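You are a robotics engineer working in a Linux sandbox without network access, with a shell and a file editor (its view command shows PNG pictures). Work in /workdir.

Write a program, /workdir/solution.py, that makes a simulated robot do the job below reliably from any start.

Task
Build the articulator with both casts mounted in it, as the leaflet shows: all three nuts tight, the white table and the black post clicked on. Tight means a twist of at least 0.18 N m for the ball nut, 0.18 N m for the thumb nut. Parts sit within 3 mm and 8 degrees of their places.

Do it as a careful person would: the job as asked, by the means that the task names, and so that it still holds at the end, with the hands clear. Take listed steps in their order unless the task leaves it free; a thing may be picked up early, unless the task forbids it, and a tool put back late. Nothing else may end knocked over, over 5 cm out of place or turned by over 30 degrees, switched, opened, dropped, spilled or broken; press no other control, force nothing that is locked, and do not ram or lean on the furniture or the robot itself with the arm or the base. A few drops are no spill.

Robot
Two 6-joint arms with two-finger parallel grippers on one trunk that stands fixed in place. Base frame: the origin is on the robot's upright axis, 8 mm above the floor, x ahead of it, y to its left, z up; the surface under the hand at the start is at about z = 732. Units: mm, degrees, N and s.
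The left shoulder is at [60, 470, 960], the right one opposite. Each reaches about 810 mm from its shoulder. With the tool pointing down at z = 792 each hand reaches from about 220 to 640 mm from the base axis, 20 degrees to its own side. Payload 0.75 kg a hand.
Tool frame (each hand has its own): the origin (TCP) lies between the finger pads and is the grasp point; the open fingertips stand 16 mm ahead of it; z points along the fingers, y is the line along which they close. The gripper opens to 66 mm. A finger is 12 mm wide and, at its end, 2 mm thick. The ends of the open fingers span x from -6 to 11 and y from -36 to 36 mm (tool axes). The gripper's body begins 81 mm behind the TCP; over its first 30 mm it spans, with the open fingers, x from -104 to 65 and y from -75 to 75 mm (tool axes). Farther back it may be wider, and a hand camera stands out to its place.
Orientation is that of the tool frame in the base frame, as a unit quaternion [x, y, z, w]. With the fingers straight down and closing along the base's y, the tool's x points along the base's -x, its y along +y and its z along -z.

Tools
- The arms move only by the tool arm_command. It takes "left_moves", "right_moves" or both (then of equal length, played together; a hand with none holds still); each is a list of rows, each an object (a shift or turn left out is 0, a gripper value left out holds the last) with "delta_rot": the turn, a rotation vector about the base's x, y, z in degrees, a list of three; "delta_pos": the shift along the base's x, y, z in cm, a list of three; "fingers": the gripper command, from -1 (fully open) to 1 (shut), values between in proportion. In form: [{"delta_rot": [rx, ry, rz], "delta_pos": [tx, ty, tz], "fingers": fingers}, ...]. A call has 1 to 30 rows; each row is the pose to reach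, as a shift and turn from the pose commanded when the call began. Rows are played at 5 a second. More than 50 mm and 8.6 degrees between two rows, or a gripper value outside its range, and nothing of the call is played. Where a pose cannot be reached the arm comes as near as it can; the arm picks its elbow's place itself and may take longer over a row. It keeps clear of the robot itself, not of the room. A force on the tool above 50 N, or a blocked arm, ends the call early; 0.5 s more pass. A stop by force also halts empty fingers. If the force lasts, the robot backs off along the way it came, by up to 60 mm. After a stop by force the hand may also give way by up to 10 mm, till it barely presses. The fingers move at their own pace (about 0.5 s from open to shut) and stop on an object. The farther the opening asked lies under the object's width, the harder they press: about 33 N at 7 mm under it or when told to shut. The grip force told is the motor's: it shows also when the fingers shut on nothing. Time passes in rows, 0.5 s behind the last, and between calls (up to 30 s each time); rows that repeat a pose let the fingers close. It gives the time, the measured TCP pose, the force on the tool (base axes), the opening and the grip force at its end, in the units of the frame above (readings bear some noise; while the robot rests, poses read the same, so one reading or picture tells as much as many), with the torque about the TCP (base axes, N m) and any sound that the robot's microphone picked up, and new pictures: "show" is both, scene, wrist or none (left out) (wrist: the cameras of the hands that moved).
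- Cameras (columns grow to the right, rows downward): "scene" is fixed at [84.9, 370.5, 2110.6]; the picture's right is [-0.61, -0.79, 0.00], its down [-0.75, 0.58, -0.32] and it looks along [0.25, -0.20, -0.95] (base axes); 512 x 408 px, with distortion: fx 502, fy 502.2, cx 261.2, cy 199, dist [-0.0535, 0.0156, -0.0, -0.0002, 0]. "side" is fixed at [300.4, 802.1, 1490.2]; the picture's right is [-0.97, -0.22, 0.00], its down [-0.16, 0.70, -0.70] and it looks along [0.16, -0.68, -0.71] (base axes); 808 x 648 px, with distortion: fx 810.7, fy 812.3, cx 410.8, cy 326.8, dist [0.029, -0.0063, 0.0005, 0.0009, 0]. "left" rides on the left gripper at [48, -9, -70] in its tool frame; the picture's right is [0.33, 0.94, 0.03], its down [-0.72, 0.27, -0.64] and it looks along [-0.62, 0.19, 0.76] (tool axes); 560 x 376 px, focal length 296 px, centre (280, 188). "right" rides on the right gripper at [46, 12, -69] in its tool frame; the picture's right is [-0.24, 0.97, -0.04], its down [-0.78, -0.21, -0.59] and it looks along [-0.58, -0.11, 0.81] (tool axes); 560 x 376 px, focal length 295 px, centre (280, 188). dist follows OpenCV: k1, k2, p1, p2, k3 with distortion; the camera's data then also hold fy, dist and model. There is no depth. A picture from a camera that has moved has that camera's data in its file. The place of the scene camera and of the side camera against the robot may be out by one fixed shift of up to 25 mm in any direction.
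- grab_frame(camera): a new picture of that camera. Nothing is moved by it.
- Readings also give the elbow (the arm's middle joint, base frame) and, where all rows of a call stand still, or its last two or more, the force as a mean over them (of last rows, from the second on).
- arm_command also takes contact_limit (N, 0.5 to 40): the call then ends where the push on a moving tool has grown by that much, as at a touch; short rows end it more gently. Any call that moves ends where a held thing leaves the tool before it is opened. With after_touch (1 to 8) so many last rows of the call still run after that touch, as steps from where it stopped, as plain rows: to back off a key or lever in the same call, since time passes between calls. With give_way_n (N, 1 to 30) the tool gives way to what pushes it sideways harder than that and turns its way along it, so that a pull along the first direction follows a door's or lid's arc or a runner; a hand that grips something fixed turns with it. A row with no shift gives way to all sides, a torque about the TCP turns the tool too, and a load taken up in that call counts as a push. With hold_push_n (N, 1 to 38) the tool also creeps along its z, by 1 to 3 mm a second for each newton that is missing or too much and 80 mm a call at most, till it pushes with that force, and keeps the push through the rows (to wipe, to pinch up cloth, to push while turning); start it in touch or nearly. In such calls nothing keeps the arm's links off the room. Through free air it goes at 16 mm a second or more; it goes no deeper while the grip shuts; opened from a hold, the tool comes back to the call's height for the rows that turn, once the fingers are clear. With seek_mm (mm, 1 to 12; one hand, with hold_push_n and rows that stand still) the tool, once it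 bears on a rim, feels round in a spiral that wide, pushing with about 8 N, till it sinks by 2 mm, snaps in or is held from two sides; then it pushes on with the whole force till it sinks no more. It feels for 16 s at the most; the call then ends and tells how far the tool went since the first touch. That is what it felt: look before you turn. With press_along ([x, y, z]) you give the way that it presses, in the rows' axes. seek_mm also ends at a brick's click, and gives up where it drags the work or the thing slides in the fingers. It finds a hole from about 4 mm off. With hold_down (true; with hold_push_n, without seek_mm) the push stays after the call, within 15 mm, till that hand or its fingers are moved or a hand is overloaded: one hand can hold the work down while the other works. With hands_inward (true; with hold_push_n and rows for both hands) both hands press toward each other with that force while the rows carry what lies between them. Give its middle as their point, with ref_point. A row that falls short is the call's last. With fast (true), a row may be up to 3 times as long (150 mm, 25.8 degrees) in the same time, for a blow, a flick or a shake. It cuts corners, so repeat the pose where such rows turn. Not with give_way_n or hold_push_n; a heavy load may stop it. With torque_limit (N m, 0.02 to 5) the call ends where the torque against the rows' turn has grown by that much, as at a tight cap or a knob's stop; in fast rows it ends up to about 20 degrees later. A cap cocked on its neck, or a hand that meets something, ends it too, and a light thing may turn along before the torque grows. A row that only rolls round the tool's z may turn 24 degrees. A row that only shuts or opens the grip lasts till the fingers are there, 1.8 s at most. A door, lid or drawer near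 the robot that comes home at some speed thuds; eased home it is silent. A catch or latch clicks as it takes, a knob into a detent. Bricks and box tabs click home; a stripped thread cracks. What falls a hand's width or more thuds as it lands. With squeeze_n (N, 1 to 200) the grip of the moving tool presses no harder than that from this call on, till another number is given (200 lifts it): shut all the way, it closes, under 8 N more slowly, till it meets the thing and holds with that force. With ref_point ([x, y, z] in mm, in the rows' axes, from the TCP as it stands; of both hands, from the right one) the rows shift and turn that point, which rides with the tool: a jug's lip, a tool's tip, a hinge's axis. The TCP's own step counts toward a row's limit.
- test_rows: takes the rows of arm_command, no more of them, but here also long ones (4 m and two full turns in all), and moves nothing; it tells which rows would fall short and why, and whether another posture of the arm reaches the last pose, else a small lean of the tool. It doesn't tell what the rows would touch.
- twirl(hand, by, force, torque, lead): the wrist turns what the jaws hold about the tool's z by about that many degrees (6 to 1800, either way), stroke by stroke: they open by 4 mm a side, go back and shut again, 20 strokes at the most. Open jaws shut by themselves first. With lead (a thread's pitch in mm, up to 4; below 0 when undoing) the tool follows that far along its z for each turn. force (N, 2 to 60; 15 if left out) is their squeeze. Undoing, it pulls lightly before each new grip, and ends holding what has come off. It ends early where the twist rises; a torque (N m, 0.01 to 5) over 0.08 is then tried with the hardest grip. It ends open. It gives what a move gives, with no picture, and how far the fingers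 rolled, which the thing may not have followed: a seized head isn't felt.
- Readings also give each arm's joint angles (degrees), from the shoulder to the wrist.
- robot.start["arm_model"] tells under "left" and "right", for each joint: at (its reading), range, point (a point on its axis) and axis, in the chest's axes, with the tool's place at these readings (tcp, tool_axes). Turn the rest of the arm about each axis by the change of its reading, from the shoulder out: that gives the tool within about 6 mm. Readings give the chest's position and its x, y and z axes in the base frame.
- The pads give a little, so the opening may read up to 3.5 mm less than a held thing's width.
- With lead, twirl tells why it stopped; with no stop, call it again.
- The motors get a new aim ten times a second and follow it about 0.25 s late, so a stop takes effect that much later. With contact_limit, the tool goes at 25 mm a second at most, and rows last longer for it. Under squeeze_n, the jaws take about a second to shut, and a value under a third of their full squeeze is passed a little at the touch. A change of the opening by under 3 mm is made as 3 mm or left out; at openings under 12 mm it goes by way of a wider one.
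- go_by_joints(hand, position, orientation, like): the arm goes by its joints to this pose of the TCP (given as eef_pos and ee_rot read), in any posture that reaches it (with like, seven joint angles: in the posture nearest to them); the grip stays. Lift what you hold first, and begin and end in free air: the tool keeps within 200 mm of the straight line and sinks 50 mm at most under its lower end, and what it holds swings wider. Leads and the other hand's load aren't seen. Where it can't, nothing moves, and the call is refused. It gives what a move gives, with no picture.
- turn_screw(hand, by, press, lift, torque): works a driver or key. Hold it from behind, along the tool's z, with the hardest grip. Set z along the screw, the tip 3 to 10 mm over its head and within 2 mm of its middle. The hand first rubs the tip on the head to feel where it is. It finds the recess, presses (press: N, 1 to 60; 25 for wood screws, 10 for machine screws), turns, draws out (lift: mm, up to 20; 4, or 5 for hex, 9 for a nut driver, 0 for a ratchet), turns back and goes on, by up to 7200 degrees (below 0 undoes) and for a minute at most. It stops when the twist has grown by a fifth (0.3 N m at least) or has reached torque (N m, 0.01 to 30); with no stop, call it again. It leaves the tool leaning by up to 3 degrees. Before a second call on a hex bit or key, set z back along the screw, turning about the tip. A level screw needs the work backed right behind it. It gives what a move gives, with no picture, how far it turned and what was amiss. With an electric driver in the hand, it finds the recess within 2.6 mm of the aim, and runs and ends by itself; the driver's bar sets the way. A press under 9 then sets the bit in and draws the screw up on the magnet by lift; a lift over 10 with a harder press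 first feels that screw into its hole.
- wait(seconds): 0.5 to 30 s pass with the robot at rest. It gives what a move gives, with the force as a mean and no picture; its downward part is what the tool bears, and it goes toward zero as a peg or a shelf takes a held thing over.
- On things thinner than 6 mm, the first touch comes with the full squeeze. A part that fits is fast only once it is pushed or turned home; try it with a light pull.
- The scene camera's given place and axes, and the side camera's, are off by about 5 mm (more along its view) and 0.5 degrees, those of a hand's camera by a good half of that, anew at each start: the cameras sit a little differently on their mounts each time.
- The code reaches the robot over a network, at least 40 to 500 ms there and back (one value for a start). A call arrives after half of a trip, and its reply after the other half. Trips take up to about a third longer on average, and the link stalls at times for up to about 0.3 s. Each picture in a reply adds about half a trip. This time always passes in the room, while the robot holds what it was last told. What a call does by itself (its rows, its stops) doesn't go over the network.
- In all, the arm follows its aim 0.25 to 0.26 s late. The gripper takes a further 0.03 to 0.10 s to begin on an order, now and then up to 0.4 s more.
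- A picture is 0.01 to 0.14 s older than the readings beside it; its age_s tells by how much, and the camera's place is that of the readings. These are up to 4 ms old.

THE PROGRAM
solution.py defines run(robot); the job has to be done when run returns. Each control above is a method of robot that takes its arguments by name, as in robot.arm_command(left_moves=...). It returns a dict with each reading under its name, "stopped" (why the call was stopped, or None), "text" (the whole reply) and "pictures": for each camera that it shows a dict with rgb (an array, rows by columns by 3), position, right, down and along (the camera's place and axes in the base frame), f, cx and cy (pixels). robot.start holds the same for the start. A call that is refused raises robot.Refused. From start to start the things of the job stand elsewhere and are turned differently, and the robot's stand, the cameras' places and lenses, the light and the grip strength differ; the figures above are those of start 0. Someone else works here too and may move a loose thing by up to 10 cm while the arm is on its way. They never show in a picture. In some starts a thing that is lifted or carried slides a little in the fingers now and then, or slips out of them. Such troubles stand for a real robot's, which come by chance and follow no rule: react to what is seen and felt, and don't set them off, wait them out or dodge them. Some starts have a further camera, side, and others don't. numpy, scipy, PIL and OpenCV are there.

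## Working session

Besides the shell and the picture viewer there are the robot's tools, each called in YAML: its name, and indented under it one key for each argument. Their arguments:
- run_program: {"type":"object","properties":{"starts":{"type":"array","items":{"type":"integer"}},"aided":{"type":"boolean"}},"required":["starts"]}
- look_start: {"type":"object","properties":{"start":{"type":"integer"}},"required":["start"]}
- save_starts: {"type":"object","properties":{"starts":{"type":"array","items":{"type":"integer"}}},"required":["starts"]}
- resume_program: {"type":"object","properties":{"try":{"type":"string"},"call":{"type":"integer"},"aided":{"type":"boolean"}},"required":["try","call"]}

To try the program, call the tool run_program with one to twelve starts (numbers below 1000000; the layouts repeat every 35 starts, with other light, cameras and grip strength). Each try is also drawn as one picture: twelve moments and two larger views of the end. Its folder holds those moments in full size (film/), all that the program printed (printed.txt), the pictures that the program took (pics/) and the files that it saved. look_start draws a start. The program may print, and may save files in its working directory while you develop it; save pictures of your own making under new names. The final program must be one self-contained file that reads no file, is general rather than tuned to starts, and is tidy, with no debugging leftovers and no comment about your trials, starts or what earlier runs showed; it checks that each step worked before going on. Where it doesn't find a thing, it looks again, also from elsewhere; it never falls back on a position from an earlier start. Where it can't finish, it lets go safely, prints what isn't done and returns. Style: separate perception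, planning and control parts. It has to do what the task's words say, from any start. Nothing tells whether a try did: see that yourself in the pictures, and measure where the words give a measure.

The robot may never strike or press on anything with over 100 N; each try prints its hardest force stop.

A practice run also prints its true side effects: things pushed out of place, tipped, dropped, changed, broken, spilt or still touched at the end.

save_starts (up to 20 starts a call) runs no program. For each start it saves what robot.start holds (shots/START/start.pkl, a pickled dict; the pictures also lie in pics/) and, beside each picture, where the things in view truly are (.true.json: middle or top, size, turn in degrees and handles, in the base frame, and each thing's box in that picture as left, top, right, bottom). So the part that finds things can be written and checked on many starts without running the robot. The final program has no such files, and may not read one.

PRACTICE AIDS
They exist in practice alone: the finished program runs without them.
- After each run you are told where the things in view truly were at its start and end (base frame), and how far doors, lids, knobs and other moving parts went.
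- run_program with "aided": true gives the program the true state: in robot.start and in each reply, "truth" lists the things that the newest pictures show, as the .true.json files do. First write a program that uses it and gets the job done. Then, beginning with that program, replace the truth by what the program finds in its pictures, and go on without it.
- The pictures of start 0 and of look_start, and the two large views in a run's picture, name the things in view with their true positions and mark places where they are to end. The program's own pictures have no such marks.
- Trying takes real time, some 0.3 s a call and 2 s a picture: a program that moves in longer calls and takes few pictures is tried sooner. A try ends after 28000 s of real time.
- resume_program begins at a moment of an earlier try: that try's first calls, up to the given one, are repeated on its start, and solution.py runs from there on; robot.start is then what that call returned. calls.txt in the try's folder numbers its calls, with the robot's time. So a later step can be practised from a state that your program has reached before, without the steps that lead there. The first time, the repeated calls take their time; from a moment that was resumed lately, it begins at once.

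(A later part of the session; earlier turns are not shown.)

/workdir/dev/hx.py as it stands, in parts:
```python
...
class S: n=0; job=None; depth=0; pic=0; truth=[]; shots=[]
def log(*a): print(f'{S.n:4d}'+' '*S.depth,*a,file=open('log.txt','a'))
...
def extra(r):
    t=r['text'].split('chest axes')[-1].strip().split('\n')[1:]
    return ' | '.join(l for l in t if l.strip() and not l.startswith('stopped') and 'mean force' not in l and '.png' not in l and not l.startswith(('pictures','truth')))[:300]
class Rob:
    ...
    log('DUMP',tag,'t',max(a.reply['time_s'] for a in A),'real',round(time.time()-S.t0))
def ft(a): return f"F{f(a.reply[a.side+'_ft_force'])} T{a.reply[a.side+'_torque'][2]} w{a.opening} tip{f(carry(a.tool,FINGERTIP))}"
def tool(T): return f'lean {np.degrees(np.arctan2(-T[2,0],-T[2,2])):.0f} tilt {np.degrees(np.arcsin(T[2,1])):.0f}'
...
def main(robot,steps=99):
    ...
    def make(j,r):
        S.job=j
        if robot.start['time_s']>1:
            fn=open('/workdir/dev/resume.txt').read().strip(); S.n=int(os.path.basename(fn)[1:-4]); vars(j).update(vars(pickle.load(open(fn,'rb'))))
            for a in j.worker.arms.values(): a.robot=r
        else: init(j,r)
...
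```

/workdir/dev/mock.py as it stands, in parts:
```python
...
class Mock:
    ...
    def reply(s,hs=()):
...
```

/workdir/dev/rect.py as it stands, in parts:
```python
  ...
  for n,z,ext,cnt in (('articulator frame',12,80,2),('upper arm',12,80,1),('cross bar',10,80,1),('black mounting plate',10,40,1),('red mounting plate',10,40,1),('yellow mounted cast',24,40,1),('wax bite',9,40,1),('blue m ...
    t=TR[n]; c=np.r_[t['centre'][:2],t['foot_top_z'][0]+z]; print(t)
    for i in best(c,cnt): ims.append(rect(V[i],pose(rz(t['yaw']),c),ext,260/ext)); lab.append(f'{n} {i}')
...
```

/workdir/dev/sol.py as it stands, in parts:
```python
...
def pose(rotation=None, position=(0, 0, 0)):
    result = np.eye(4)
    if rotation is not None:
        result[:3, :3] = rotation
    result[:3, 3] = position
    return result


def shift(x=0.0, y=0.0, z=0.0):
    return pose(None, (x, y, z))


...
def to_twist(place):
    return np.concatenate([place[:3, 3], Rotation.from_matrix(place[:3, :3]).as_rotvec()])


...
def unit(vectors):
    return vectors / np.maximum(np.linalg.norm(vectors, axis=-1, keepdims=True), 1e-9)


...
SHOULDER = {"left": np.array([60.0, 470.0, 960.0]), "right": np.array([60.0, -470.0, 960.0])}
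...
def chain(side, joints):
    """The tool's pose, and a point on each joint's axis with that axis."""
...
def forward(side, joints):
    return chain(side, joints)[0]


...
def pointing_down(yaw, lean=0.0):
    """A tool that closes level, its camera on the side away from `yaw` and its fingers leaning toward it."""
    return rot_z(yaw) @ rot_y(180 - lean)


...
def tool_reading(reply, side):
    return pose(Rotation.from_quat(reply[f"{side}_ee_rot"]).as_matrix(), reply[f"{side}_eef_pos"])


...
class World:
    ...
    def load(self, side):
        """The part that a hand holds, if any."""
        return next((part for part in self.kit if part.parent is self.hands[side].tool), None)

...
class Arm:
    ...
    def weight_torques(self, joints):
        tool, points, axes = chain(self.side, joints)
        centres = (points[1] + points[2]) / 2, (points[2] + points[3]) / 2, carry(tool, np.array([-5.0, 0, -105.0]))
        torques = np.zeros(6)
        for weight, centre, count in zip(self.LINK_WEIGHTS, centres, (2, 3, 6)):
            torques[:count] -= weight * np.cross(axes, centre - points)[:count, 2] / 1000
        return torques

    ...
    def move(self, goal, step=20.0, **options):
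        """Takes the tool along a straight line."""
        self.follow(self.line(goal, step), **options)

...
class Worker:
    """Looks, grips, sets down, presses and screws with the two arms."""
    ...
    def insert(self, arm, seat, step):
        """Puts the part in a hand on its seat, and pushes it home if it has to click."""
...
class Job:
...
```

```bash
cd /workdir; cat src/2_shapes.py; cat > solution.py <<'E'
import sys; sys.path.insert(0,'/workdir/dev')
import hx
from hx import *
def tq(arm):
    tool,points,axes=chain(arm.side,arm.joints)
    return np.cross(axes,points[3]-points)[:3]@np.array(arm.reply[arm.side+'_ft_force'])/1000
def run(robot):
    hx.Job.ATTEMPTS=1
    def put_down(self,arm,place):
        part=self.world.load(arm.side)
        log('burden',arm.burden,'q',arm.joints,'aim',arm.aim,ft(arm))
        arm.burden=0
        def go(name,T,step):
            t=arm.reply['time_s']
            try: arm.move(T,step,free=False,show='wrist')
            except Trouble as e: log(e)
            tr=[t for t in S.truth if 'frame' in t['name']]
            log(name,'q',arm.joints[:3],'aim-q',(arm.aim-arm.joints)[:3],'g',arm.weight_torques(arm.joints)[1:3],'tq',tq(arm),ft(arm),round(arm.reply['time_s']-t,1),tr and (tr[0]['foot_top_z'],tr[0]['tilt']))
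        inward=unit((SHOULDER[arm.side]-arm.tool[:3,3])*(1,1,0))
        for k in range(5): go('up',shift(z=15)@arm.tool,3)
        for k in range(4):
            go('in',shift(*20*inward)@arm.tool,6)
            go('up',shift(z=40)@arm.tool,20)
        for k in range(2):
            go('down',shift(z=-15)@arm.tool,5)
            go('up',shift(z=25)@arm.tool,5)
        raise KeyboardInterrupt
    Worker.put_down=put_down
    hx.main(robot)
E
```

```text
# Each part's axes are those it has in the finished articulator: z up, x along the cross bar, the nose
# toward -y. Its origin lies under its middle. The kit's common size factor is measured at run time.

FOOT = 1.0  # a chamfered bottom edge shows this far above the underside


def frame_shape(rod=(53.4, 54.4, 3.6, 97.7), height=13.3, bar=(67.6, 15.1, 7.4), stem=(20.9, -73.2, 10.8), disc=29.9,
                peg=(18.4, 2.5, 17.0), stud=(-54.6, 2.7, 19.6)):
    pieces = [slab(bar[0], rod[1] - bar[1], rod[1] + bar[1], FOOT, height, bar[2], crease=0.1),
              slab(stem[0], stem[1], rod[1], FOOT, height, stem[2], crease=0.1),
              drum(disc, FOOT, height, count=48, crease=0.1),
              drum(stud[1], height, stud[2], 0, stud[0], count=10, outline=0.4)]
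    for side in (-1, 1):
        pieces += [drum(rod[2], height, rod[3], side * rod[0], rod[1], count=12, outline=0.3),
                   drum(peg[1], height, peg[2], side * peg[0], count=10, outline=0.4)]
    return pieces


def column_shape(radius=9.6, rim=9.6, height=64.6, bore=4.0):
    return [drum(radius, FOOT, height - 0.5, outline=0.3), Mark(ring(rim, height), 0.7), Mark(ring(bore, height), 3.0)]


def cross_bar_shape(half=64.9, width=10.8, height=9.4, corner=8.0, hole_x=53.2, hole=4.2):
    return [slab(half, -width, width, FOOT, height, corner, outline=0.3),
            Mark(oblong(half, -width, width, height, corner)),
            Mark(ring(hole, height, -hole_x), 1.5), Mark(ring(hole, height, hole_x), 1.5)]


def ball_nut_shape(radius=12.3, height=9.3, cone=(8.6, 5.7, 16.7), ball=(5.6, 19.6)):
    belts = [ring(ball[0] * np.cos(a), ball[1] + ball[0] * np.sin(a), count=14) for a in np.radians(range(-50, 81, 26))]
    return [drum(radius, FOOT, height, crease=0.3), Solid(*belts, outline=0.5),
            Solid(ring(cone[0], height), ring(cone[1], cone[2]), outline=0.2), Mark(ring(cone[0], height), 0.2)]


def key_shape(base, key):
    return Solid(oblong(key[0] + 1.5, -key[1] - 1.5, key[1] + 1.5, base),
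                 oblong(key[0], -key[1], key[1], base + key[2]), outline=0.5, crease=0.2)


def black_plate_shape(radius=25.9, height=9.6, key=(8.7, 4.8, 5.7), hole_x=18.4, hole=2.8):
    return [drum(radius, FOOT, height, count=40, crease=0.4), key_shape(height, key),
            Mark(ring(hole, height, -hole_x), 3.0), Mark(ring(hole, height, hole_x), 3.0)]


def red_plate_shape(radius=26.0, height=8.9, screw=(2.7, 27.1), peg=(17.8, 2.1, 14.4)):
    pieces = [drum(radius, FOOT, height, count=40, crease=0.4), drum(screw[0], height, screw[1], count=12, outline=0.6)]
    for y in (-peg[0], peg[0]):
        pieces += [drum(peg[1], height, peg[2], 0, y, 10, outline=2.0), Mark(ring(peg[1], height, 0, y, 10))]
    return pieces


def teeth_shape(arch, gum, crown, widths):
    line = mirrored(arch, 0)
    return [Solid(*[ring(width, z, x, y, 8) for x, y, _ in pair for width, z in zip(widths, (gum, crown))], outline=0.15)
            for pair in zip(line, line[1:])]


def yellow_cast_shape(edge=((29.7, 24.5), (32.8, 17.8), (30.8, 1.7), (21.4, -14.1), (6.8, -23.2)), foot=24.4,
                      body=(11.1, 22.3), arch=((24.3, 17.2), (21.9, 2.4), (13.7, -9.2), (4.4, -15.7)), top=35.2,
                      widths=(7.3, 3.4)):
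    return [Solid(ring(foot, FOOT), mirrored(edge, body[0], 0.95), outline=0.4),
            Solid(mirrored(edge, body[0]), mirrored(edge, body[1]), crease=0.1), *teeth_shape(arch, body[1], top, widths)]


def blue_cast_shape(edge=((29.7, 23.7), (32.7, 17.3), (30.3, 1.31), (21.4, -13.9), (6.4, -23.2)), head=(24.0, 36.1),
                    body=(12.6, 24.6), inset=0.98, key=(8.8, 5.1, 5.7),
                    arch=((25.3, 17.0), (22.0, 1.8), (14.6, -10.4), (5.1, -16.1)), widths=(5.6, 2.4)):
    return [Solid(ring(*head, count=32), mirrored(edge, body[1], inset)), key_shape(head[1], key),
            Mark(ring(*head, count=32), 0.3), Mark(mirrored(edge, body[1], inset), 0.5),
            Solid(mirrored(edge, body[0]), mirrored(edge, body[1]), outline=0.5), *teeth_shape(arch, body[0], FOOT, widths)]


def wax_shape(edge=((28.0, 23.6), (32.1, 18.3), (29.8, 1.9), (21.0, -13.3), (6.5, -22.4)), height=8.5, inset=0.93):
    return [Solid(mirrored(edge, 0.5), mirrored(edge, height), crease=0.1), Mark(mirrored(edge, height, inset), 0.1)]


def upper_arm_shape(bar=(66.8, 12.7, 12.4, 8.9), hinge=(53.3, 54.4, 8.8, 14.0), stem=(13.5, -65.6, 9.6, 8.8),
                    peg_y=17.4, hole=3.4, pin_y=-54.2, stud=(2.0, 20.1)):
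    pieces = [slab(bar[0], hinge[1] - bar[1], hinge[1] + bar[1], FOOT, bar[2], bar[3], crease=0.2),
              slab(stem[0], stem[1], hinge[1], FOOT, stem[2], stem[3], crease=0.2),
              drum(stud[0], bar[2], stud[1], 0, hinge[1], 10, outline=0.4)]
    pieces += [Mark(ring(hinge[2], hinge[3], side * hinge[0], hinge[1])) for side in (-1, 1)]
    return pieces + [Mark(ring(hole, stem[2], 0, y, 16), 0.7) for y in (-peg_y, 0, peg_y, pin_y)]


def table_shape(radius=14.5, height=12.3):
    return [drum(radius, FOOT, height, outline=0.4), Mark(ring(radius, height))]


def thumb_nut_shape(radius=12.2, collar=4.0, height=14.3, bore=3.0):
    return [drum(radius, collar, height, crease=0.6), drum(7.0, 0, collar, outline=0), Mark(ring(bore, height), 2.0)]


def post_shape(radius=6.4, shoulder=26.6, tip=4.2, height=29.6):
    return [Solid(ring(radius, 0), ring(radius, shoulder), ring(tip, height)), Mark(ring(3.0, 0), 0.5, -UP)]


def pin_shape(shaft=2.8, radius=7.1, neck=93.8, height=108.4):
    return [drum(shaft, 0, neck, count=12, outline=0.5), drum(radius, neck, height, outline=0.7),
            Mark(ring(radius, height))]


def block(half_x, half_y, bottom, top, x=0.0, y=0.0, **looks):
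    return Solid(*[oblong(half_x, -half_y, half_y, z) + (x, y, 0) for z in (bottom, top)], **looks)


def stand_shape(plate=(40.4, 96.6, 8.4), holder=(19.3, -71.6, 10.6, 10.7, 42.9),
                pegs=((19.3, -13.2, 2.0, 14.5), (19.6, 33.1, 2.8, 23.5), (19.4, 73.7, 2.8, 23.5))):
    return [block(plate[0], plate[1], 0, plate[2], crease=0.1),
            block(holder[2], holder[3], plate[2], holder[4], *holder[:2], outline=0.6, crease=0.2),
            *[drum(radius, plate[2], top, x, y, 8, outline=0.3) for x, y, radius, top in pegs]]


def finger_shape(side):
    """The finger on one side of y, with the tip of its pad at y = 0."""
    flip = np.array([1.0, side, 1.0])
    end = flip * [(x, y, 17.0) for x in (-1.8, 8.2) for y in (0.1, 1.7)]
    waist = flip * [(-13.2, 3.2, -16), (11.8, 3.2, -16), (-9.0, 16.0, -16), (14.9, 16.0, -16)]
    heel = flip * [(-23.6, 6, -45), (-15, 31, -45), (20, 6, -45), (20, 31, -45), *product((-26, 12), (8, 25), (-80,))]
    knuckle = flip * [(x, y, z) for x, z, _ in ring(12.7, 0, 12.1, -46.8, 12) for y in (6.6, 29.0)]
    return [Solid(end, waist), Solid(waist, heel, outline=0), Solid(knuckle, outline=0)]


FINGERS = {side: Shape(finger_shape(side)) for side in (-1, 1)}
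FINGERTIP = np.array([3.2, 0.0, 17.0])
FULL_OPENING = 66.0


class Kind:
    """What the parts of one sort have in common.

    It looks the same after a turn of `period` about z, or after any turn if that is 0. `tints` are its
    colours, or those of its `patch` where only a patch of it stands out."""

    def __init__(self, name, pieces, period, tints, patch=None):
        self.name, self.shape, self.period, self.tints = name, Shape(pieces), period, tints.split()
        self.patch = Shape([patch]) if patch else self.shape


FRAME = Kind("frame", frame_shape(), 360, "navy")
COLUMN = Kind("column", column_shape(), 0, "hole", drum(3.4, 64.0, 64.6))
CROSS_BAR = Kind("cross bar", cross_bar_shape(), 180, "steel white")
BALL_NUT = Kind("ball nut", ball_nut_shape(), 0, "gold yellow")
BLACK_PLATE = Kind("black plate", black_plate_shape(), 180, "black")
TABLE = Kind("white table", table_shape(), 0, "white steel floor")
YELLOW_CAST = Kind("yellow cast", yellow_cast_shape(), 360, "gold yellow")
WAX = Kind("wax bite", wax_shape(), 360, "pink")
BLUE_CAST = Kind("blue cast", blue_cast_shape(), 360, "white steel floor sky")
RED_PLATE = Kind("red plate", red_plate_shape(), 180, "red")
ARM = Kind("upper arm", upper_arm_shape(), 360, "navy sky")
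THUMB_NUT = Kind("thumb nut", thumb_nut_shape(), 0, "black")
POST = Kind("black post", post_shape(), 0, "black")
PIN = Kind("incisal pin", pin_shape(), 0, "steel white", drum(6.5, 107.8, 108.4))
STAND = Kind("pin stand", stand_shape(), 360, "teal")
```

resume_program:
  try: "026_start35"
  call: 22
  aided: true

```text
start 35: the program ran to its end; ended at 132 s after 24 calls; force stops 0; side effects: arti frame is still touched; picture: runs/029_start35/film.png
truly, at the start (base frame, mm): articulator frame middle [446.0, 88.0, 782.0], turned -96.0 degrees; column middle [417.0, 413.0, 765.0], turned -156.0 degrees; column middle [331.0, 430.0, 765.0], turned -33.0 degrees; cross bar middle [581.0, 294.0, 753.0], turned 72.0 degrees; black mounting plate middle [574.0, -53.0, 740.0], turned -112.0 degrees; yellow mounted cast middle [635.0, -156.0, 751.0], turned -31.0 degrees; wax bite middle [536.0, -166.0, 752.0], turned -98.0 degrees; blue mounted cast middle [371.0, -95.0, 754.0], turned 174.0 degrees; red mounting plate middle [589.0, 49.0, 747.0], turned -54.0 degrees; upper arm middle [484.0, 305.0, 758.0], turned -104.0 degrees; incisal pin middle [397.0, 198.0, 797.0], turned -70.0 degrees; ball nut middle [337.0, 75.0, 746.0], turned 117.0 degrees; ball nut middle [286.0, 73.0, 746.0], turned -61.0 degrees; pin table middle [290.0, 163.0, 739.0], turned 175.0 degrees; thumb nut middle [450.0, -74.0, 740.0], turned 59.0 degrees; prop post middle [542.0, 405.0, 739.0], turned 141.0 degrees
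truly, at the end (base frame, mm): articulator frame middle [379.0, 172.0, 862.0], turned -100.0 degrees; column middle [417.0, 413.0, 765.0], turned -156.0 degrees; column middle [331.0, 430.0, 765.0], turned -33.0 degrees; cross bar middle [581.0, 294.0, 753.0], turned 72.0 degrees; black mounting plate middle [574.0, -53.0, 740.0], turned -112.0 degrees; yellow mounted cast middle [635.0, -156.0, 751.0], turned -31.0 degrees; wax bite middle [536.0, -166.0, 752.0], turned -98.0 degrees; blue mounted cast middle [371.0, -95.0, 754.0], turned 174.0 degrees; red mounting plate middle [589.0, 49.0, 747.0], turned -54.0 degrees; upper arm middle [484.0, 305.0, 758.0], turned -104.0 degrees; incisal pin middle [373.0, 204.0, 797.0], turned -74.0 degrees; ball nut middle [337.0, 75.0, 746.0], turned 117.0 degrees; ball nut middle [286.0, 73.0, 746.0], turned -61.0 degrees; pin table middle [290.0, 163.0, 739.0], turned 175.0 degrees; thumb nut middle [450.0, -74.0, 740.0], turned 59.0 degrees; prop post middle [542.0, 405.0, 739.0], turned 141.0 degrees
```

```bash
cd /workdir; W=400 ./lg start35
```

```text
 22 DUMP == frame t 69.1 real 0
 22 pick left frame lean -15 tilt 0 q [-43. 58. 56. -10. 76. -32.]
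 24 look frame 0.24 bel (443.2 89.9 783.1) y-96 t0 | d (2.8 -1.9 -1.1) y-96 t0
 25 look frame 0.19 bel (443.2 89.9 783.6) y-96 t0 | d (2.8 -1.9 -1.6) y-96 t0
 27 settle (0.2 -0.6 -2.1)
 28 shut 41.8 F(1.4 -2.9 -0.8) T05 w42.3 tip(411.4 92.7 736.3)
 29 look frame 0.07 bel (439.6 93.5 788.8) y-95 t3.6 | d (3.4 -1.5 -1.8) y-95 t4
 29 put_down
 29 burden 14.154170164360115 q [-43.2 57.6 56. -10.2 78.8 -33. ] aim [-43.2 52.1 55.4 -10.2 79.4 -33.3] F(16.7 -15.7 -14.8) T01 w42.3 tip(405.4 97.8 743)
 30 up q [-43.2 57.1 56.3] aim-q [-0. -4.1 -0.4] g [8.7 3.2] tq [-0.6 6.7 2.2] F(6.4 -7.4 -12.1) T0.02 w42.3 tip(401.9 101 747.7) 2.5 ([731.0, 850.0], 6)
 31 up q [-43.1 56.8 56.2] aim-q [-0.1 -4.3 -0.1] g [8.7 3.2] tq [-0.3 6.7 2.6] F(4.2 -4.6 -12) T0.03 w42.3 tip(399 103.8 752.2) 2.5 ([731.0, 856.0], 9)
 32 up q [-43.1 56.6 55.9] aim-q [-0. -4.3 -0.3] g [8.7 3.1] tq [0.2 6.5 3. ] F(1.4 -0.8 -11.6) T0.02 w42.3 tip(395.8 106.6 757.4) 2.2 ([730.0, 863.0], 12)
 33 up q [-43.1 56.4 55.5] aim-q [-0.1 -4.3 -0.3] g [8.7 3.1] tq [0. 5.8 2.8] F(0.9 -0.8 -10.4) T0.03 w42.3 tip(393.1 109.3 762.9) 2.3 ([729.0, 870.0], 15)
 34 up q [-43.1 56.3 54.5] aim-q [-0.1 -4.4 0.3] g [8.7 3.2] tq [0.1 6. 2.4] F(3.6 -3.1 -10.5) T07 w42.3 tip(391.6 110.4 770.1) 2.5 ([729.0, 878.0], 19)
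 35 in q [-42.9 52.7 63.7] aim-q [ 0. -3.9 0.4] g [8.4 3. ] tq [ 0. 4.5 -0.3] F(13.8 -12.7 -8.2) T0.02 w42.3 tip(376.6 125.5 762.2) 2 ([730.0, 869.0], 14)
 36 up q [-42.9 49.9 63.6] aim-q [-0. -4.1 -1.1] g [8.3 3.1] tq [-0.3 6.8 3.3] F(0.8 -1.4 -12.5) T0.05 w42.3 tip(373.7 128.4 790.2) 1.6 ([729.0, 899.0], 30)
 37 in q [-42.7 46.5 71.6] aim-q [ 0. -3.5 0.3] g [8. 2.9] tq [ 0.2 4.1 -0.3] F(11.6 -10.2 -7.2) T05 w42.3 tip(359.1 143.1 785.2) 2.1 ([729.0, 894.0], 27)
 38 up q [-42.7 44. 70.7] aim-q [-0. -4.1 -0.8] g [7.9 3. ] tq [-0.3 6.3 2.9] F(1.3 -2 -11.8) T0.07 w42.3 tip(356.8 145.4 813.7) 1.7 ([730.0, 915.0], 47)
 39 in q [-42.3 41. 77.9] aim-q [-0.1 -3.5 0.3] g [7.6 2.9] tq [ 0.5 5.5 -0.2] F(14.1 -11.5 -9.3) T-0.18 w42.3 tip(343.6 160.6 807.9) 2.1 ([730.0, 911.0], 43)
 40 up q [-42.4 38.5 76.8] aim-q [ 0. -3.9 -1.2] g [7.6 3. ] tq [0.1 6.5 3.3] F(1 -0.7 -12.8) T0.03 w42.3 tip(340.6 163.2 836.7) 1.8 ([747.0, 935.0], 52)
 41 in q [-42.1 35.4 83.4] aim-q [ 0. -3.2 0.3] g [7.2 2.9] tq [ 0.3 4.6 -0.5] F(12.6 -10.6 -7.2) T-0.13 w42.3 tip(328.1 177.3 832.9) 2.1 ([752.0, 936.0], 44)
 42 up q [-42.1 33.2 81.4] aim-q [-0.1 -4. -0.8] g [7.2 3. ] tq [-0.2 7. 3.4] F(1.9 -2.3 -13.8) T0.07 w42.3 tip(325.8 179.1 862.9) 1.8 ([777.0, 964.0], 47)
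 43 down q [-42. 34.9 82.6] aim-q [-0.2 -1.1 -0. ] g [7.2 2.9] tq [-0.2 1.6 0.7] F(0.3 -0.9 -3.1) T-0.11 w42.3 tip(326.5 179.7 843.5) 1.9 ([757.0, 944.0], 48)
 44 up q [-42. 33.9 81.5] aim-q [ 0. -3.9 -0.9] g [7.2 3. ] tq [0.3 6.9 3.1] F(3.3 -2.2 -13.4) T0.03 w42.3 tip(324.3 181.3 857.9) 2.2 ([769.0, 957.0], 50)
 45 down q [-42. 35.3 82.5] aim-q [-0.1 -0.7 0.1] g [7.2 2.9] tq [-0.4 -0. 0.4] F(-2.1 0.8 -0.3) T-0.17 w42.3 tip(325.5 181.4 841.5) 1.9 ([754.0, 942.0], 49)
 46 up q [-42. 34.2 81.4] aim-q [ 0. -3.8 -0.8] g [7.2 2.9] tq [-0.4 7.4 3.3] F(2.9 -3.6 -14.3) T05 w42.3 tip(324 183 856.7) 2.4 ([767.0, 956.0], 50)
 46 DUMP stop t 131.6 real 59
```

```bash
cd /workdir; grep -n "TROUBLE\|DUMP\|!! stopped" runs/026_start43/log.txt | grep -v "torque grew" | sed 's/  */ /g' | cut -c1-220; grep -c . runs/026_start*/printed.txt; cat runs/026_start{47,36,52,54}/printed.txt | cut -c1-200
```

```text
3: 22 DUMP == frame t 64.2 real 249
17: 38 DUMP == column t 126.6 real 368
37: 55 DUMP == column t 163.0 real 399
57: 70 DUMP == cross bar t 201.8 real 432
66: 80 !! stopped in row 5 (left hand): the held thing left the tool; the commanded pose is now the measured one 
67: 80 TROUBLE the left arm was stopped: stopped in row 5 (left hand): the held thing left the tool; the commanded pose is now the measured one
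69: 85 DUMP == cross bar t 230.3 real 452
91: 109 DUMP == ball nut t 287.8 real 503
163: 207 DUMP == ball nut t 522.8 real 848
234: 314 DUMP == black plate t 767.0 real 1216
254: 332 DUMP == white table t 804.1 real 1253
275: 354 !! stopped in row 3 (left hand): the force on the tool passed its limit at 56 N (the readings are from after the stop); the commanded pose is now the measured one stops so far: 1, the hardest at 56 N
301: 367 DUMP == yellow cast t 878.8 real 1333
343: 389 DUMP == wax bite t 927.0 real 1374
377: 403 DUMP == blue cast t 959.5 real 1405
409: 415 DUMP == red plate t 986.8 real 1435
442: 428 DUMP == upper arm t 1016.6 real 1468
458: 436 !! stopped in row 5 (left hand): the held thing left the tool; the commanded pose is now the measured one heard: thud | stops so far: 1, the hardest at 56 N
459: 436 TROUBLE the left arm was stopped: stopped in row 5 (left hand): the held thing left the tool; the commanded pose is now the measured one
466: 441 DUMP == upper arm t 1043.1 real 1489
546: 498 !! stopped in row 8 (left hand): the held thing left the tool; the commanded pose is now the measured one heard: thud | stops so far: 1, the hardest at 56 N
547: 498 TROUBLE the left arm was stopped: stopped in row 8 (left hand): the held thing left the tool; the commanded pose is now the measured one
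549: 498 DUMP == upper arm t 1262.6 real 1721
556: 502 TROUBLE no hand can bring the upper arm to its place
558: 502 DUMP == upper arm t 1286.3 real 1736
559: 502 TROUBLE no hand can bring the upper arm to its place
runs/026_start35/printed.txt:6
runs/026_start36/printed.txt:1
runs/026_start38/printed.txt:6
runs/026_start43/printed.txt:6
runs/026_start47/printed.txt:1
runs/026_start50/printed.txt:6
runs/026_start52/printed.txt:1
runs/026_start54/printed.txt:1
runs/026_start56/printed.txt:5
runs/026_start66/printed.txt:5
The articulator is built.
The articulator is built.
The articulator is built.
The articulator is built.
```

```bash
cd /workdir; ./lg 6_start43 70 100 "stops so far: .$\|settle"; echo; ./lg 6_start43 345 362 "!! stops so"; echo; ./lg 6_start43 428 502 "!! stops so\|settle\|^ bel"
```

```text
 70 work True bel (411.4 -76.5 793.3) y166 t0 | d (1.6 3.5 0.7) y167 t0
 70 look column 0.20 bel (344.2 -119.3 791.7) y136 t0.1 | d (1.8 2.3 0.3) y52 t0 inframe (54 54.7 15.1) loc (53.4 54.5 15.2)
 70 DUMP == cross bar t 201.8 real 432
 70 pick left cross bar lean 45 tilt -3 q [-23. 58. 62. -56. 49. 91.]
 72 look cross bar 0.47 bel (581.7 98.1 762.6) y106 t0.7 | d (-0.7 4.9 0.4) y-74 t0
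 73 look cross bar 0.42 bel (581.9 97.9 762.4) y106 t0.7 | d (-0.9 5.1 0.6) y-74 t0
 78 shut 22 F(-13.2 4.6 3.7) T0.2 w21.3 tip(582.1 96.5 764.6)
 79 look cross bar 0.15 bel (579.6 97.3 789.4) y103 t1.7 | d (-0.6 5.7 1.6) y-76 t2
 79 insert
 79 hover
 80 !! stopped in row 5 (left hand): the held thing left the tool; the commanded pose is now the measured one 
 80 TROUBLE the left arm was stopped: stopped in row 5 (left hand): the held thing left the tool; the commanded pose is now the measured one
 80 recover
 85 DUMP == cross bar t 230.3 real 452
 85 search
 88 found 1.7861087394734436 bel (579.2 97.6 762.1) y102 t0.2 | d (-1.2 5.4 0.9) y-77 t0
 88 pick left cross bar lean 45 tilt -3 q [-23. 60. 58. -55. 53. 92.]
 89 look cross bar 0.48 bel (579.2 97.4 762.1) y102 t0.3 | d (-1.2 5.6 0.9) y-77 t0
 90 look cross bar 0.45 bel (579.2 97.3 762.1) y102 t0.4 | d (-1.2 5.7 0.9) y-77 t0
 94 shut 22 F(-13.8 5.1 4.6) T0.15 w21.3 tip(579.7 94.9 764.5)
 95 look cross bar 0.15 bel (578.4 96.9 789.3) y100 t2.3 | d (-0.4 6.1 1.7) y-79 t1
 95 insert
 95 hover
 97 look cross bar 0.09 bel (399.4 -131.5 884.8) y166 t0.6 | d (1.6 3.5 2.2) y-13 t3
 97 work True bel (411.5 -76.4 792.7) y166 t0 | d (1.5 3.4 1.3) y167 t0 
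 bel (399.4 -131.5 884.8) y166 t0.6 | d (1.6 3.5 2.2) y-13 t3
 98 look cross bar 0.09 bel (398.6 -130.1 851.7) y166 t0.3 | d (1.4 3.1 1.3) y-13 t3
 98 work True bel (411.5 -76.4 792.7) y166 t0 | d (1.5 3.4 1.3) y167 t0 
 bel (398.6 -130.1 851.7) y166 t0.3 | d (1.4 3.1 1.3) y-13 t3

 349 settle (0.4 -0.5 0.3)
 350 lower True (0.1 -0.9 1.5) lean -16 tilt -0 F(2.3 -2 8.9) T08 w28.5 tip(424.3 -26 762.8)
 350 push_home
 351 press left 12 F(4 -4.4 18.7) T07 w28.5 tip(424.5 -25.8 762.6)
 352 press left 22 F(11.9 -13.6 27.6) T-0.13 w28.5 tip(423.9 -23.8 757.6)
 353 press left 30 F(10.6 -13 37.9) T07 w28.5 tip(424 -23.7 757.5)
 354 !! stopped in row 3 (left hand): the force on the tool passed its limit at 56 N (the readings are from after the stop); the commanded pose is now the measured one st
 354 press left 36 F(-3.7 3.3 4.3) T0 w28.5 tip(423.7 -24.2 757.5)
 354 let_go
 355 !! stops so far: 1, the hardest at 56 N
 356 !! stops so far: 1, the hardest at 56 N
 357 !! stops so far: 1, the hardest at 56 N
 357 poke
 357 touch
 358 !! stops so far: 1, the hardest at 56 N
 359 !! stops so far: 1, the hardest at 56 N
 360 !! stops so far: 1, the hardest at 56 N
 360 work True bel (411.6 -76.4 792.9) y166 t0 | d (0.4 3.4 1.1) y168 t0
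 361 !! stops so far: 1, the hardest at 56 N
 361 work True bel (411.6 -76.4 792.9) y166 t0 | d (0.4 3.4 1.1) y168 t0
 361 settle (0.1 0 -1.9)
 362 !! stops so far: 1, the hardest at 56 N
 362 push_home

 428 !! stops so far: 1, the hardest at 56 N
 428 work True bel (411.6 -76.5 792.9) y167 t0 | d (0.4 3.5 1.1) y168 t0
 428 look red plate 0.34 bel (411.4 -77.5 858.4) y-13 t0.4 | d (1.6 3.5 1.6) y168 t0 inframe (-1.2 -1.1 99.8) loc (-0.1 -0.9 99.1)
 428 DUMP == upper arm t 1016.6 real 1468
 428 pick left upper arm lean -30 tilt -4 q [-33. 42. 88. -43. 40. -82.]
 429 !! stops so far: 1, the hardest at 56 N
 430 !! stops so far: 1, the hardest at 56 N
 430 look upper arm 0.40 bel (455.5 111.4 767.1) y171 t0.2 | d (-1.5 4.6 1.9) y172 t0
 431 !! stops so far: 1, the hardest at 56 N
 431 look upper arm 0.38 bel (455.5 111.4 767.1) y171 t0.2 | d (-1.5 4.6 1.9) y172 t0
 432 !! stops so far: 1, the hardest at 56 N
 433 !! stops so far: 1, the hardest at 56 N
 434 !! stops so far: 1, the hardest at 56 N
 434 shut 27.8 F(3.3 -2.4 -0.6) T0.16 w27.6 tip(451.6 88.4 762.8)
 435 !! stops so far: 1, the hardest at 56 N
 435 look upper arm 0.19 bel (454.2 112.7 792.1) y173 t2.3 | d (-1.2 4.3 0.9) y174 t2
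 435 insert
 435 hover
 436 !! stopped in row 5 (left hand): the held thing left the tool; the commanded pose is now the measured one heard: thud | stops so far: 1, the hardest at 56 N
 436 TROUBLE the left arm was stopped: stopped in row 5 (left hand): the held thing left the tool; the commanded pose is now the measured one
 436 recover
 437 !! stops so far: 1, the hardest at 56 N
 438 !! stops so far: 1, the hardest at 56 N
 439 !! stops so far: 1, the hardest at 56 N
 440 !! stops so far: 1, the hardest at 56 N
 441 !! stops so far: 1, the hardest at 56 N
 441 DUMP == upper arm t 1043.1 real 1489
 441 search
 442 !! stops so far: 1, the hardest at 56 N
 443 !! stops so far: 1, the hardest at 56 N
 444 !! stops so far: 1, the hardest at 56 N
 445 !! stops so far: 1, the hardest at 56 N
 445 found 0.8091682876821253 bel (427.8 169.5 756) y160 t8.5 | d (-0.8 3.5 4) y161 t10
 445 pick left upper arm lean -35 tilt -16 q [-27. 35. 110. -75. 34. -32.]
 446 !! stops so far: 1, the hardest at 56 N
 446 look upper arm 0.42 bel (428.3 168.9 758.2) y161 t9.6 | d (-1.3 4.1 1.8) y161 t10
 447 !! stops so far: 1, the hardest at 56 N
 447 look upper arm 0.43 bel (428.3 168.9 758.2) y161 t9.7 | d (-1.3 4.1 1.8) y161 t10
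 448 !! stops so far: 1, the hardest at 56 N
 449 !! stops so far: 1, the hardest at 56 N
 450 !! stops so far: 1, the hardest at 56 N
 451 !! stops so far: 1, the hardest at 56 N
 452 !! stops so far: 1, the hardest at 56 N
 452 shut 27.8 F(-4.7 3.5 5.1) T-0.1 w27.6 tip(421.4 148.1 758.1)
 453 !! stops so far: 1, the hardest at 56 N
 453 look upper arm -0.13 bel (426 171 787.7) y160 t9.6 | d (-6 2 7.3) y169 t29
 453 insert
 453 hover
 454 !! stops so far: 1, the hardest at 56 N
 454 look upper arm -0.15 bel (410.3 -78.4 916.5) y167 t0.9 | d (-2.3 0.4 8.5) y175 t33
 454 work False bel (411.6 -76.5 792.9) y167 t0 | d (0.4 3.5 1.1) y168 t0 
 bel (410.3 -78.4 916.5) y167 t0.9 | d (-2.3 0.4 8.5) y175 t33
 454 search
 455 !! stops so far: 1, the hardest at 56 N
 456 !! stops so far: 1, the hardest at 56 N
 457 !! stops so far: 1, the hardest at 56 N
 458 !! stops so far: 1, the hardest at 56 N
 459 !! stops so far: 1, the hardest at 56 N
 459 found 0 bel (411.6 -76.5 50.2) y167 t0 | d (0.4 3.5 743.8) y168 t0
 459 tour
 460 !! stops so far: 1, the hardest at 56 N
 461 !! stops so far: 1, the hardest at 56 N
 462 !! stops so far: 1, the hardest at 56 N
 463 !! stops so far: 1, the hardest at 56 N
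 464 !! stops so far: 1, the hardest at 56 N
 465 !! stops so far: 1, the hardest at 56 N
 466 !! stops so far: 1, the hardest at 56 N
 467 !! stops so far: 1, the hardest at 56 N
 468 !! stops so far: 1, the hardest at 56 N
 469 !! stops so far: 1, the hardest at 56 N
 470 !! stops so far: 1, the hardest at 56 N
 471 !! stops so far: 1, the hardest at 56 N
 472 !! stops so far: 1, the hardest at 56 N
 473 !! stops so far: 1, the hardest at 56 N
 474 !! stops so far: 1, the hardest at 56 N
 475 !! stops so far: 1, the hardest at 56 N
 476 !! stops so far: 1, the hardest at 56 N
 477 !! stops so far: 1, the hardest at 56 N
 478 !! stops so far: 1, the hardest at 56 N
 479 !! stops so far: 1, the hardest at 56 N
 480 !! stops so far: 1, the hardest at 56 N
 481 !! stops so far: 1, the hardest at 56 N
 481 found 0.3344619972478962 bel (411 -77.2 793.4) y167 t0 | d (1 4.2 0.6) y168 t0
 482 !! stops so far: 1, the hardest at 56 N
 483 !! stops so far: 1, the hardest at 56 N
 483 look upper arm -0.18 bel (408.4 -79.3 924.1) y168 t0.8 | d (-3.4 0.3 8.9) y176 t34
 483 work False bel (411.3 -77.3 793.4) y167 t0 | d (0.7 4.3 0.6) y168 t0 
 bel (408.2 -79.2 924.1) y168 t0.8 | d (-3.2 0.2 8.9) y176 t34
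 483 search
 484 !! stops so far: 1, the hardest at 56 N
 485 !! stops so far: 1, the hardest at 56 N
 486 !! stops so far: 1, the hardest at 56 N
 487 !! stops so far: 1, the hardest at 56 N
 488 !! stops so far: 1, the hardest at 56 N
 488 found 0 bel (411.3 -77.3 50.7) y167 t0 | d (0.7 4.3 743.3) y168 t0
 488 tour
 489 !! stops so far: 1, the hardest at 56 N
 490 !! stops so far: 1, the hardest at 56 N
 491 !! stops so far: 1, the hardest at 56 N
 492 !! stops so far: 1, the hardest at 56 N
 493 !! stops so far: 1, the hardest at 56 N
 494 !! stops so far: 1, the hardest at 56 N
 495 !! stops so far: 1, the hardest at 56 N
 496 !! stops so far: 1, the hardest at 56 N
 497 !! stops so far: 1, the hardest at 56 N
 498 !! stopped in row 8 (left hand): the held thing left the tool; the commanded pose is now the measured one heard: thud | stops so far: 1, the hardest at 56 N
 498 TROUBLE the left arm was stopped: stopped in row 8 (left hand): the held thing left the tool; the commanded pose is now the measured one
 498 recover
 498 DUMP == upper arm t 1262.6 real 1721
 498 search
 499 !! stops so far: 1, the hardest at 56 N
 500 !! stops so far: 1, the hardest at 56 N
 501 !! stops so far: 1, the hardest at 56 N
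 502 !! stops so far: 1, the hardest at 56 N
 502 found 1.2661511452150416 bel (248.7 329.2 752.5) y-10 t0.7 | d (-2.7 1.8 0.5) y-10 t0
 502 TROUBLE no hand can bring the upper arm to its place
 502 recover
 502 DUMP == upper arm t 1286.3 real 1736
 502 TROUBLE no hand can bring the upper arm to its place
 502 recover
```

```bash
cd /workdir; sed -i "s/and not l.startswith('stopped')/and not l.startswith(('stopped','stops so far'))/" dev/hx.py; grep -c "search" runs/02[56]_*/log.txt; ./lg 6_start43 362 367 "!! stops so"; n=$(grep "== black post" runs/026_start56/log.txt | head -1 | awk '{print $1}'); ./lg 6_start56 $n $((n+75)) "!! stops so\|^ bel"; echo;  n=$(grep "== thumb" runs/026_start66/log.txt | head -1 | awk '{print $1}'); ./lg 6_start66 $n $((n+25)) "!! stops so\|^ bel"
```

```text
runs/025_start0/log.txt:1
runs/025_start12/log.txt:0
runs/025_start6/log.txt:0
runs/026_start35/log.txt:0
runs/026_start36/log.txt:0
runs/026_start38/log.txt:0
runs/026_start43/log.txt:5
runs/026_start47/log.txt:1
runs/026_start50/log.txt:0
runs/026_start52/log.txt:0
runs/026_start54/log.txt:0
runs/026_start56/log.txt:0
runs/026_start66/log.txt:0
 362 !! stops so far: 1, the hardest at 56 N
 362 push_home
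 363 !! stops so far: 1, the hardest at 56 N
 363 press right 12 F(-6.7 -9.8 19.4) T02 w0 tip(424.2 -23.6 771.1)
 364 !! heard: snap | stops so far: 1, the hardest at 56 N
 364 press right 22 F(-8.7 -11.4 25.5) T0.03 w0 tip(424.2 -23.9 770.2)
 365 !! stops so far: 1, the hardest at 56 N
 366 !! stops so far: 1, the hardest at 56 N
 367 !! stops so far: 1, the hardest at 56 N
 367 work True bel (411.6 -76.4 792.9) y166 t0 | d (0.4 3.4 1.1) y168 t0
 367 look white table 0.44 bel (423.7 -23.8 764.8) y152 t0.8 | d (-0.7 2.8 1.2) y-47 t0 inframe (0.1 -53.6 15.6) loc (0.5 -54.3 15.4)
 367 DUMP == yellow cast t 878.8 real 1333
 367 pick right yellow cast lean 0 tilt 10 q [-15. 24. 118. 15. 30. 35.]
 604 work True bel (389 -140.1 780.9) y-135 t0 | d (-1 -0.9 0.1) y-136 t0
 604 look thumb nut 0.23 bel (390.7 -141.4 858.1) y-135 t0.3 | d (-0.7 -1.6 -0.1) y-175 t0 inframe (0 1 119.7) loc (-0.3 0.3 119.6)
 604 DUMP == black post t 1540.8 real 2316
 604 pick right black post lean 38 tilt 0 q [ 38. 64. 51. -18. 30. 30.]
 605 look black post 0.39 bel (618.8 -63.5 737.8) y23 t90 | d (-0.8 -2.5 0.2) y22 t91
 606 look black post 0.36 bel (618.4 -63.2 737.8) y23 t90 | d (-0.4 -2.8 0.2) y22 t91
 607 settle (0 0.3 -0.6)
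 608 shut 12.9 F(-6 -5 2.9) T01 w12.5 tip(619.8 -62.3 735.2)
 609 look black post 0.30 bel (615.6 -63.6 767.1) y-129 t91.9 | d (2.4 -1.4 -1.1) y34 t91
 609 put_down
 610 look black post 0.32 bel (502.4 -305.8 777) y51 t90.4 | d (-2.4 -5.2 -1) y152 t89
 611 look black post 0.30 bel (499.5 -308.8 744.9) y-129 t89.8 | d (-2.5 -5.2 -0.9) y129 t89
 617 settle (0.6 0.7 1.1)
 618 lower True (1.8 0 1.7) lean 40 tilt 2 F(-10.8 -6.9 9.3) T0.07 w12.5 tip(501.5 -312.5 735.7)
 618 let_go
 621 look black post 0.37 bel (502.7 -310.6 737.8) y61 t90 | d (-1.7 -1.4 0.2) y0 t90
 621 pick right black post lean 45 tilt 0 q [ 1. 46. 95. 59. 58. -130.]
 623 look black post 0.39 bel (502.7 -311.2 737.7) y61 t90 | d (-1.7 -0.8 0.3) y0 t90
 624 look black post 0.36 bel (502.7 -311.3 737.7) y61 t90 | d (-1.7 -0.7 0.3) y0 t90
 627 settle (-0.7 -0.2 1.2)
 628 shut 12.8 F(0 -0.3 -0.4) T-0.19 w11.9 tip(501.6 -309.6 737.4)
 629 look black post 0.16 bel (501.2 -310.9 768.7) y97 t90.8 | d (-2.2 -1.1 0.3) y-1 t90
 629 put_down
 630 look black post 0.24 bel (368.2 0.1 778.4) y-15 t0.4 | d (0.8 -2.1 -0.4) y155 t1
 631 look black post 0.30 bel (367.8 -0.9 754.3) y-15 t1.2 | d (1.2 -1.1 -2.3) y155 t1
 633 settle (-0.1 0.1 0)
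 634 lower True (1.5 1.8 2.7) lean -45 tilt 0 F(-3.6 -10.7 7.2) T-0.14 w11.9 tip(373.2 1.7 744.6)
 634 let_go
 637 look black post 0.49 bel (371.8 1.6 746.1) y-15 t0 | d (0.2 -1.6 -0.1) y155 t0
 637 pick right black post lean -0 tilt 0 q [56. 58. 52. 1. 71. 72.]
 639 look black post 0.37 bel (371.9 1.5 746.1) y-15 t0 | d (0.1 -1.5 -0.1) y155 t0
 640 look black post 0.48 bel (371.9 1.5 746.1) y-15 t0 | d (0.1 -1.5 -0.1) y155 t0
 644 settle (1.9 -2.3 -10)
 645 shut 13.2 F(0.2 -0.9 0.5) T01 w12.2 tip(373.6 -0.9 735.5)
 646 look black post 0.28 bel (375.7 -1.4 767.2) y-13 t0.6 | d (1.3 -1.6 -0.2) y155 t1
 646 insert
 646 hover
 647 look black post 0.28 bel (436.2 -185.1 907.5) y75 t0.4 | d (-0.2 -0.9 -1.5) y-117 t0
 647 work True bel (388.7 -140 780.8) y-135 t0 | d (-0.7 -1 0.2) y-136 t0 
 bel (435.9 -184.8 907.5) y75 t0.3 | d (0.1 -1.2 -1.5) y-117 t0
 648 look black post 0.22 bel (432.7 -180.5 878.7) y76 t0.3 | d (0.3 -0.5 -1.7) y-117 t1
 648 work True bel (388.7 -140 780.9) y-135 t0 | d (-0.7 -1 0.1) y-136 t0 
 bel (432.9 -180.4 878.6) y76 t0.2 | d (0.1 -0.6 -1.6) y-117 t1
 654 settle (4.2 -0.3 -1.4)
 655 wiggle F(1.5 0.7 21.2) T0.03 w12.5 tip(437.7 -173.5 865.7)
 656 wiggled F(-9.1 -6.5 2.8) T01 w12.5 tip(443.5 -174.2 859)
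 657 lower True (9.5 0.7 3.4) lean 0 tilt -1 F(14.2 8.1 4.3) T05 w12.5 tip(439 -176.2 859.3)
 657 push_home
 658 press right 12 F(-7.7 -4.6 17.5) T0.01 w12.5 tip(440 -175.9 858.5)
 659 press right 22 F(-6.4 -3.4 29.6) T02 w12.5 tip(440.6 -176.2 857.6)
 660 press right 30 F(-12.2 -8.6 36) T03 w12.5 tip(441.3 -176.7 856)
 661 press right 36 F(-12 -8.5 42.5) T02 w12.5 tip(441.7 -176.5 854.9)
 661 let_go
 664 poke
 664 touch
 665 work True bel (388.7 -140 780.8) y-135 t0 | d (-0.7 -1 0.2) y-136 t0
 666 work True bel (388.7 -140 780.8) y-135 t0 | d (-0.7 -1 0.2) y-136 t0
 669 settle (1.1 -1.7 -10.8)
 670 push_home
 671 !! heard: thud
 671 press right 12 F(0.5 0.8 8) T03 w0 tip(428 -185.9 852.9)
 674 TROUBLE the black post has not clicked
 674 recover
 674 DUMP == black post t 1699.2 real 2522
 674 poke
 674 touch
 675 work False bel (388.7 -140 780.8) y-135 t0 | d (-0.7 -1 0.2) y-136 t0
 676 work True bel (388.7 -140 780.8) y-135 t0 | d (-0.7 -1 0.2) y-136 t0
 679 settle (-0.5 -1.5 -10.2)

 379 work True bel (330.5 22.2 789.4) y15 t0 | d (-5.5 -1.2 -0.4) y15 t0
 379 look upper arm 0.17 bel (329.9 23.7 856.6) y15 t0.2 | d (-4.9 -0.7 0.4) y15 t0 inframe (0.5 -0.6 109.9) loc (-0.1 -1 108.4)
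 379 DUMP == thumb nut t 979 real 1633
 379 pick left thumb nut lean 0 tilt 0 q [-72. 41. 87. -0. 54. 109.]
 381 look thumb nut 0.37 bel (208.5 12.4 748.9) y0 t0 | d (-5.5 -0.4 -0.9) y-98 t0
 382 look thumb nut 0.37 bel (208.5 12.4 748.9) y0 t0 | d (-5.5 -0.4 -0.9) y-98 t0
 386 settle (1.4 1.2 13.5)
 387 TROUBLE the fingers did not close on the thumb nut
 387 recover
 392 DUMP == thumb nut t 1005.5 real 1650
 392 pick left thumb nut lean 0 tilt 0 q [-72. 41. 87. -0. 54. 108.]
 393 look thumb nut 0.33 bel (208.5 12.4 748.8) y0 t0 | d (-5.5 -0.4 -0.8) y-98 t0
 394 look thumb nut 0.32 bel (208.5 12.5 748.8) y0 t0 | d (-5.5 -0.5 -0.8) y-98 t0
 398 settle (1.3 1.8 18.5)
 399 TROUBLE the fingers did not close on the thumb nut
 399 recover
 404 DUMP == thumb nut t 1027 real 1664
 404 pick left thumb nut lean 0 tilt 0 q [-72. 41. 87. -0. 54. 108.]
```

```bash
cd /workdir; grep "!!" runs/026_start56/log.txt runs/026_start66/log.txt | grep -v "torque grew" | cut -c1-200; grep -l test_rows runs/*/solution.py | head -3; cat > solution.py <<'E'
import sys; sys.path.insert(0,'/workdir/dev')
from hx import *
def run(robot):
    side='left'
    T0=tool_reading(robot.start,side)
    def rows(Ts): return [dict(delta_pos=((T[:3,3]-T0[:3,3])/10).tolist(),delta_rot=np.degrees(to_twist(pose(T[:3,:3]@T0[:3,:3].T))[3:]).tolist()) for T in Ts]
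    T=forward(side,np.array([-72,41,87,0,54,109.]))
    print(T[:3,3])
    t=time.time()
    r=robot.test_rows(left_moves=rows([shift(z=z)@T for z in range(120,-20,-10)]))
    print(time.time()-t,r)
    T=pose(pointing_down(0),(130,200,760))
    r=robot.test_rows(left_moves=rows([shift(x=z)@T for z in range(200,-20,-20)]))
    print(r['text'])
E
```

```text
runs/026_start56/log.txt: 435   !!  heard: snap
runs/026_start56/log.txt: 671   !!  heard: thud
runs/026_start66/log.txt: 291   !!  heard: snap
runs/004_start0/solution.py
```

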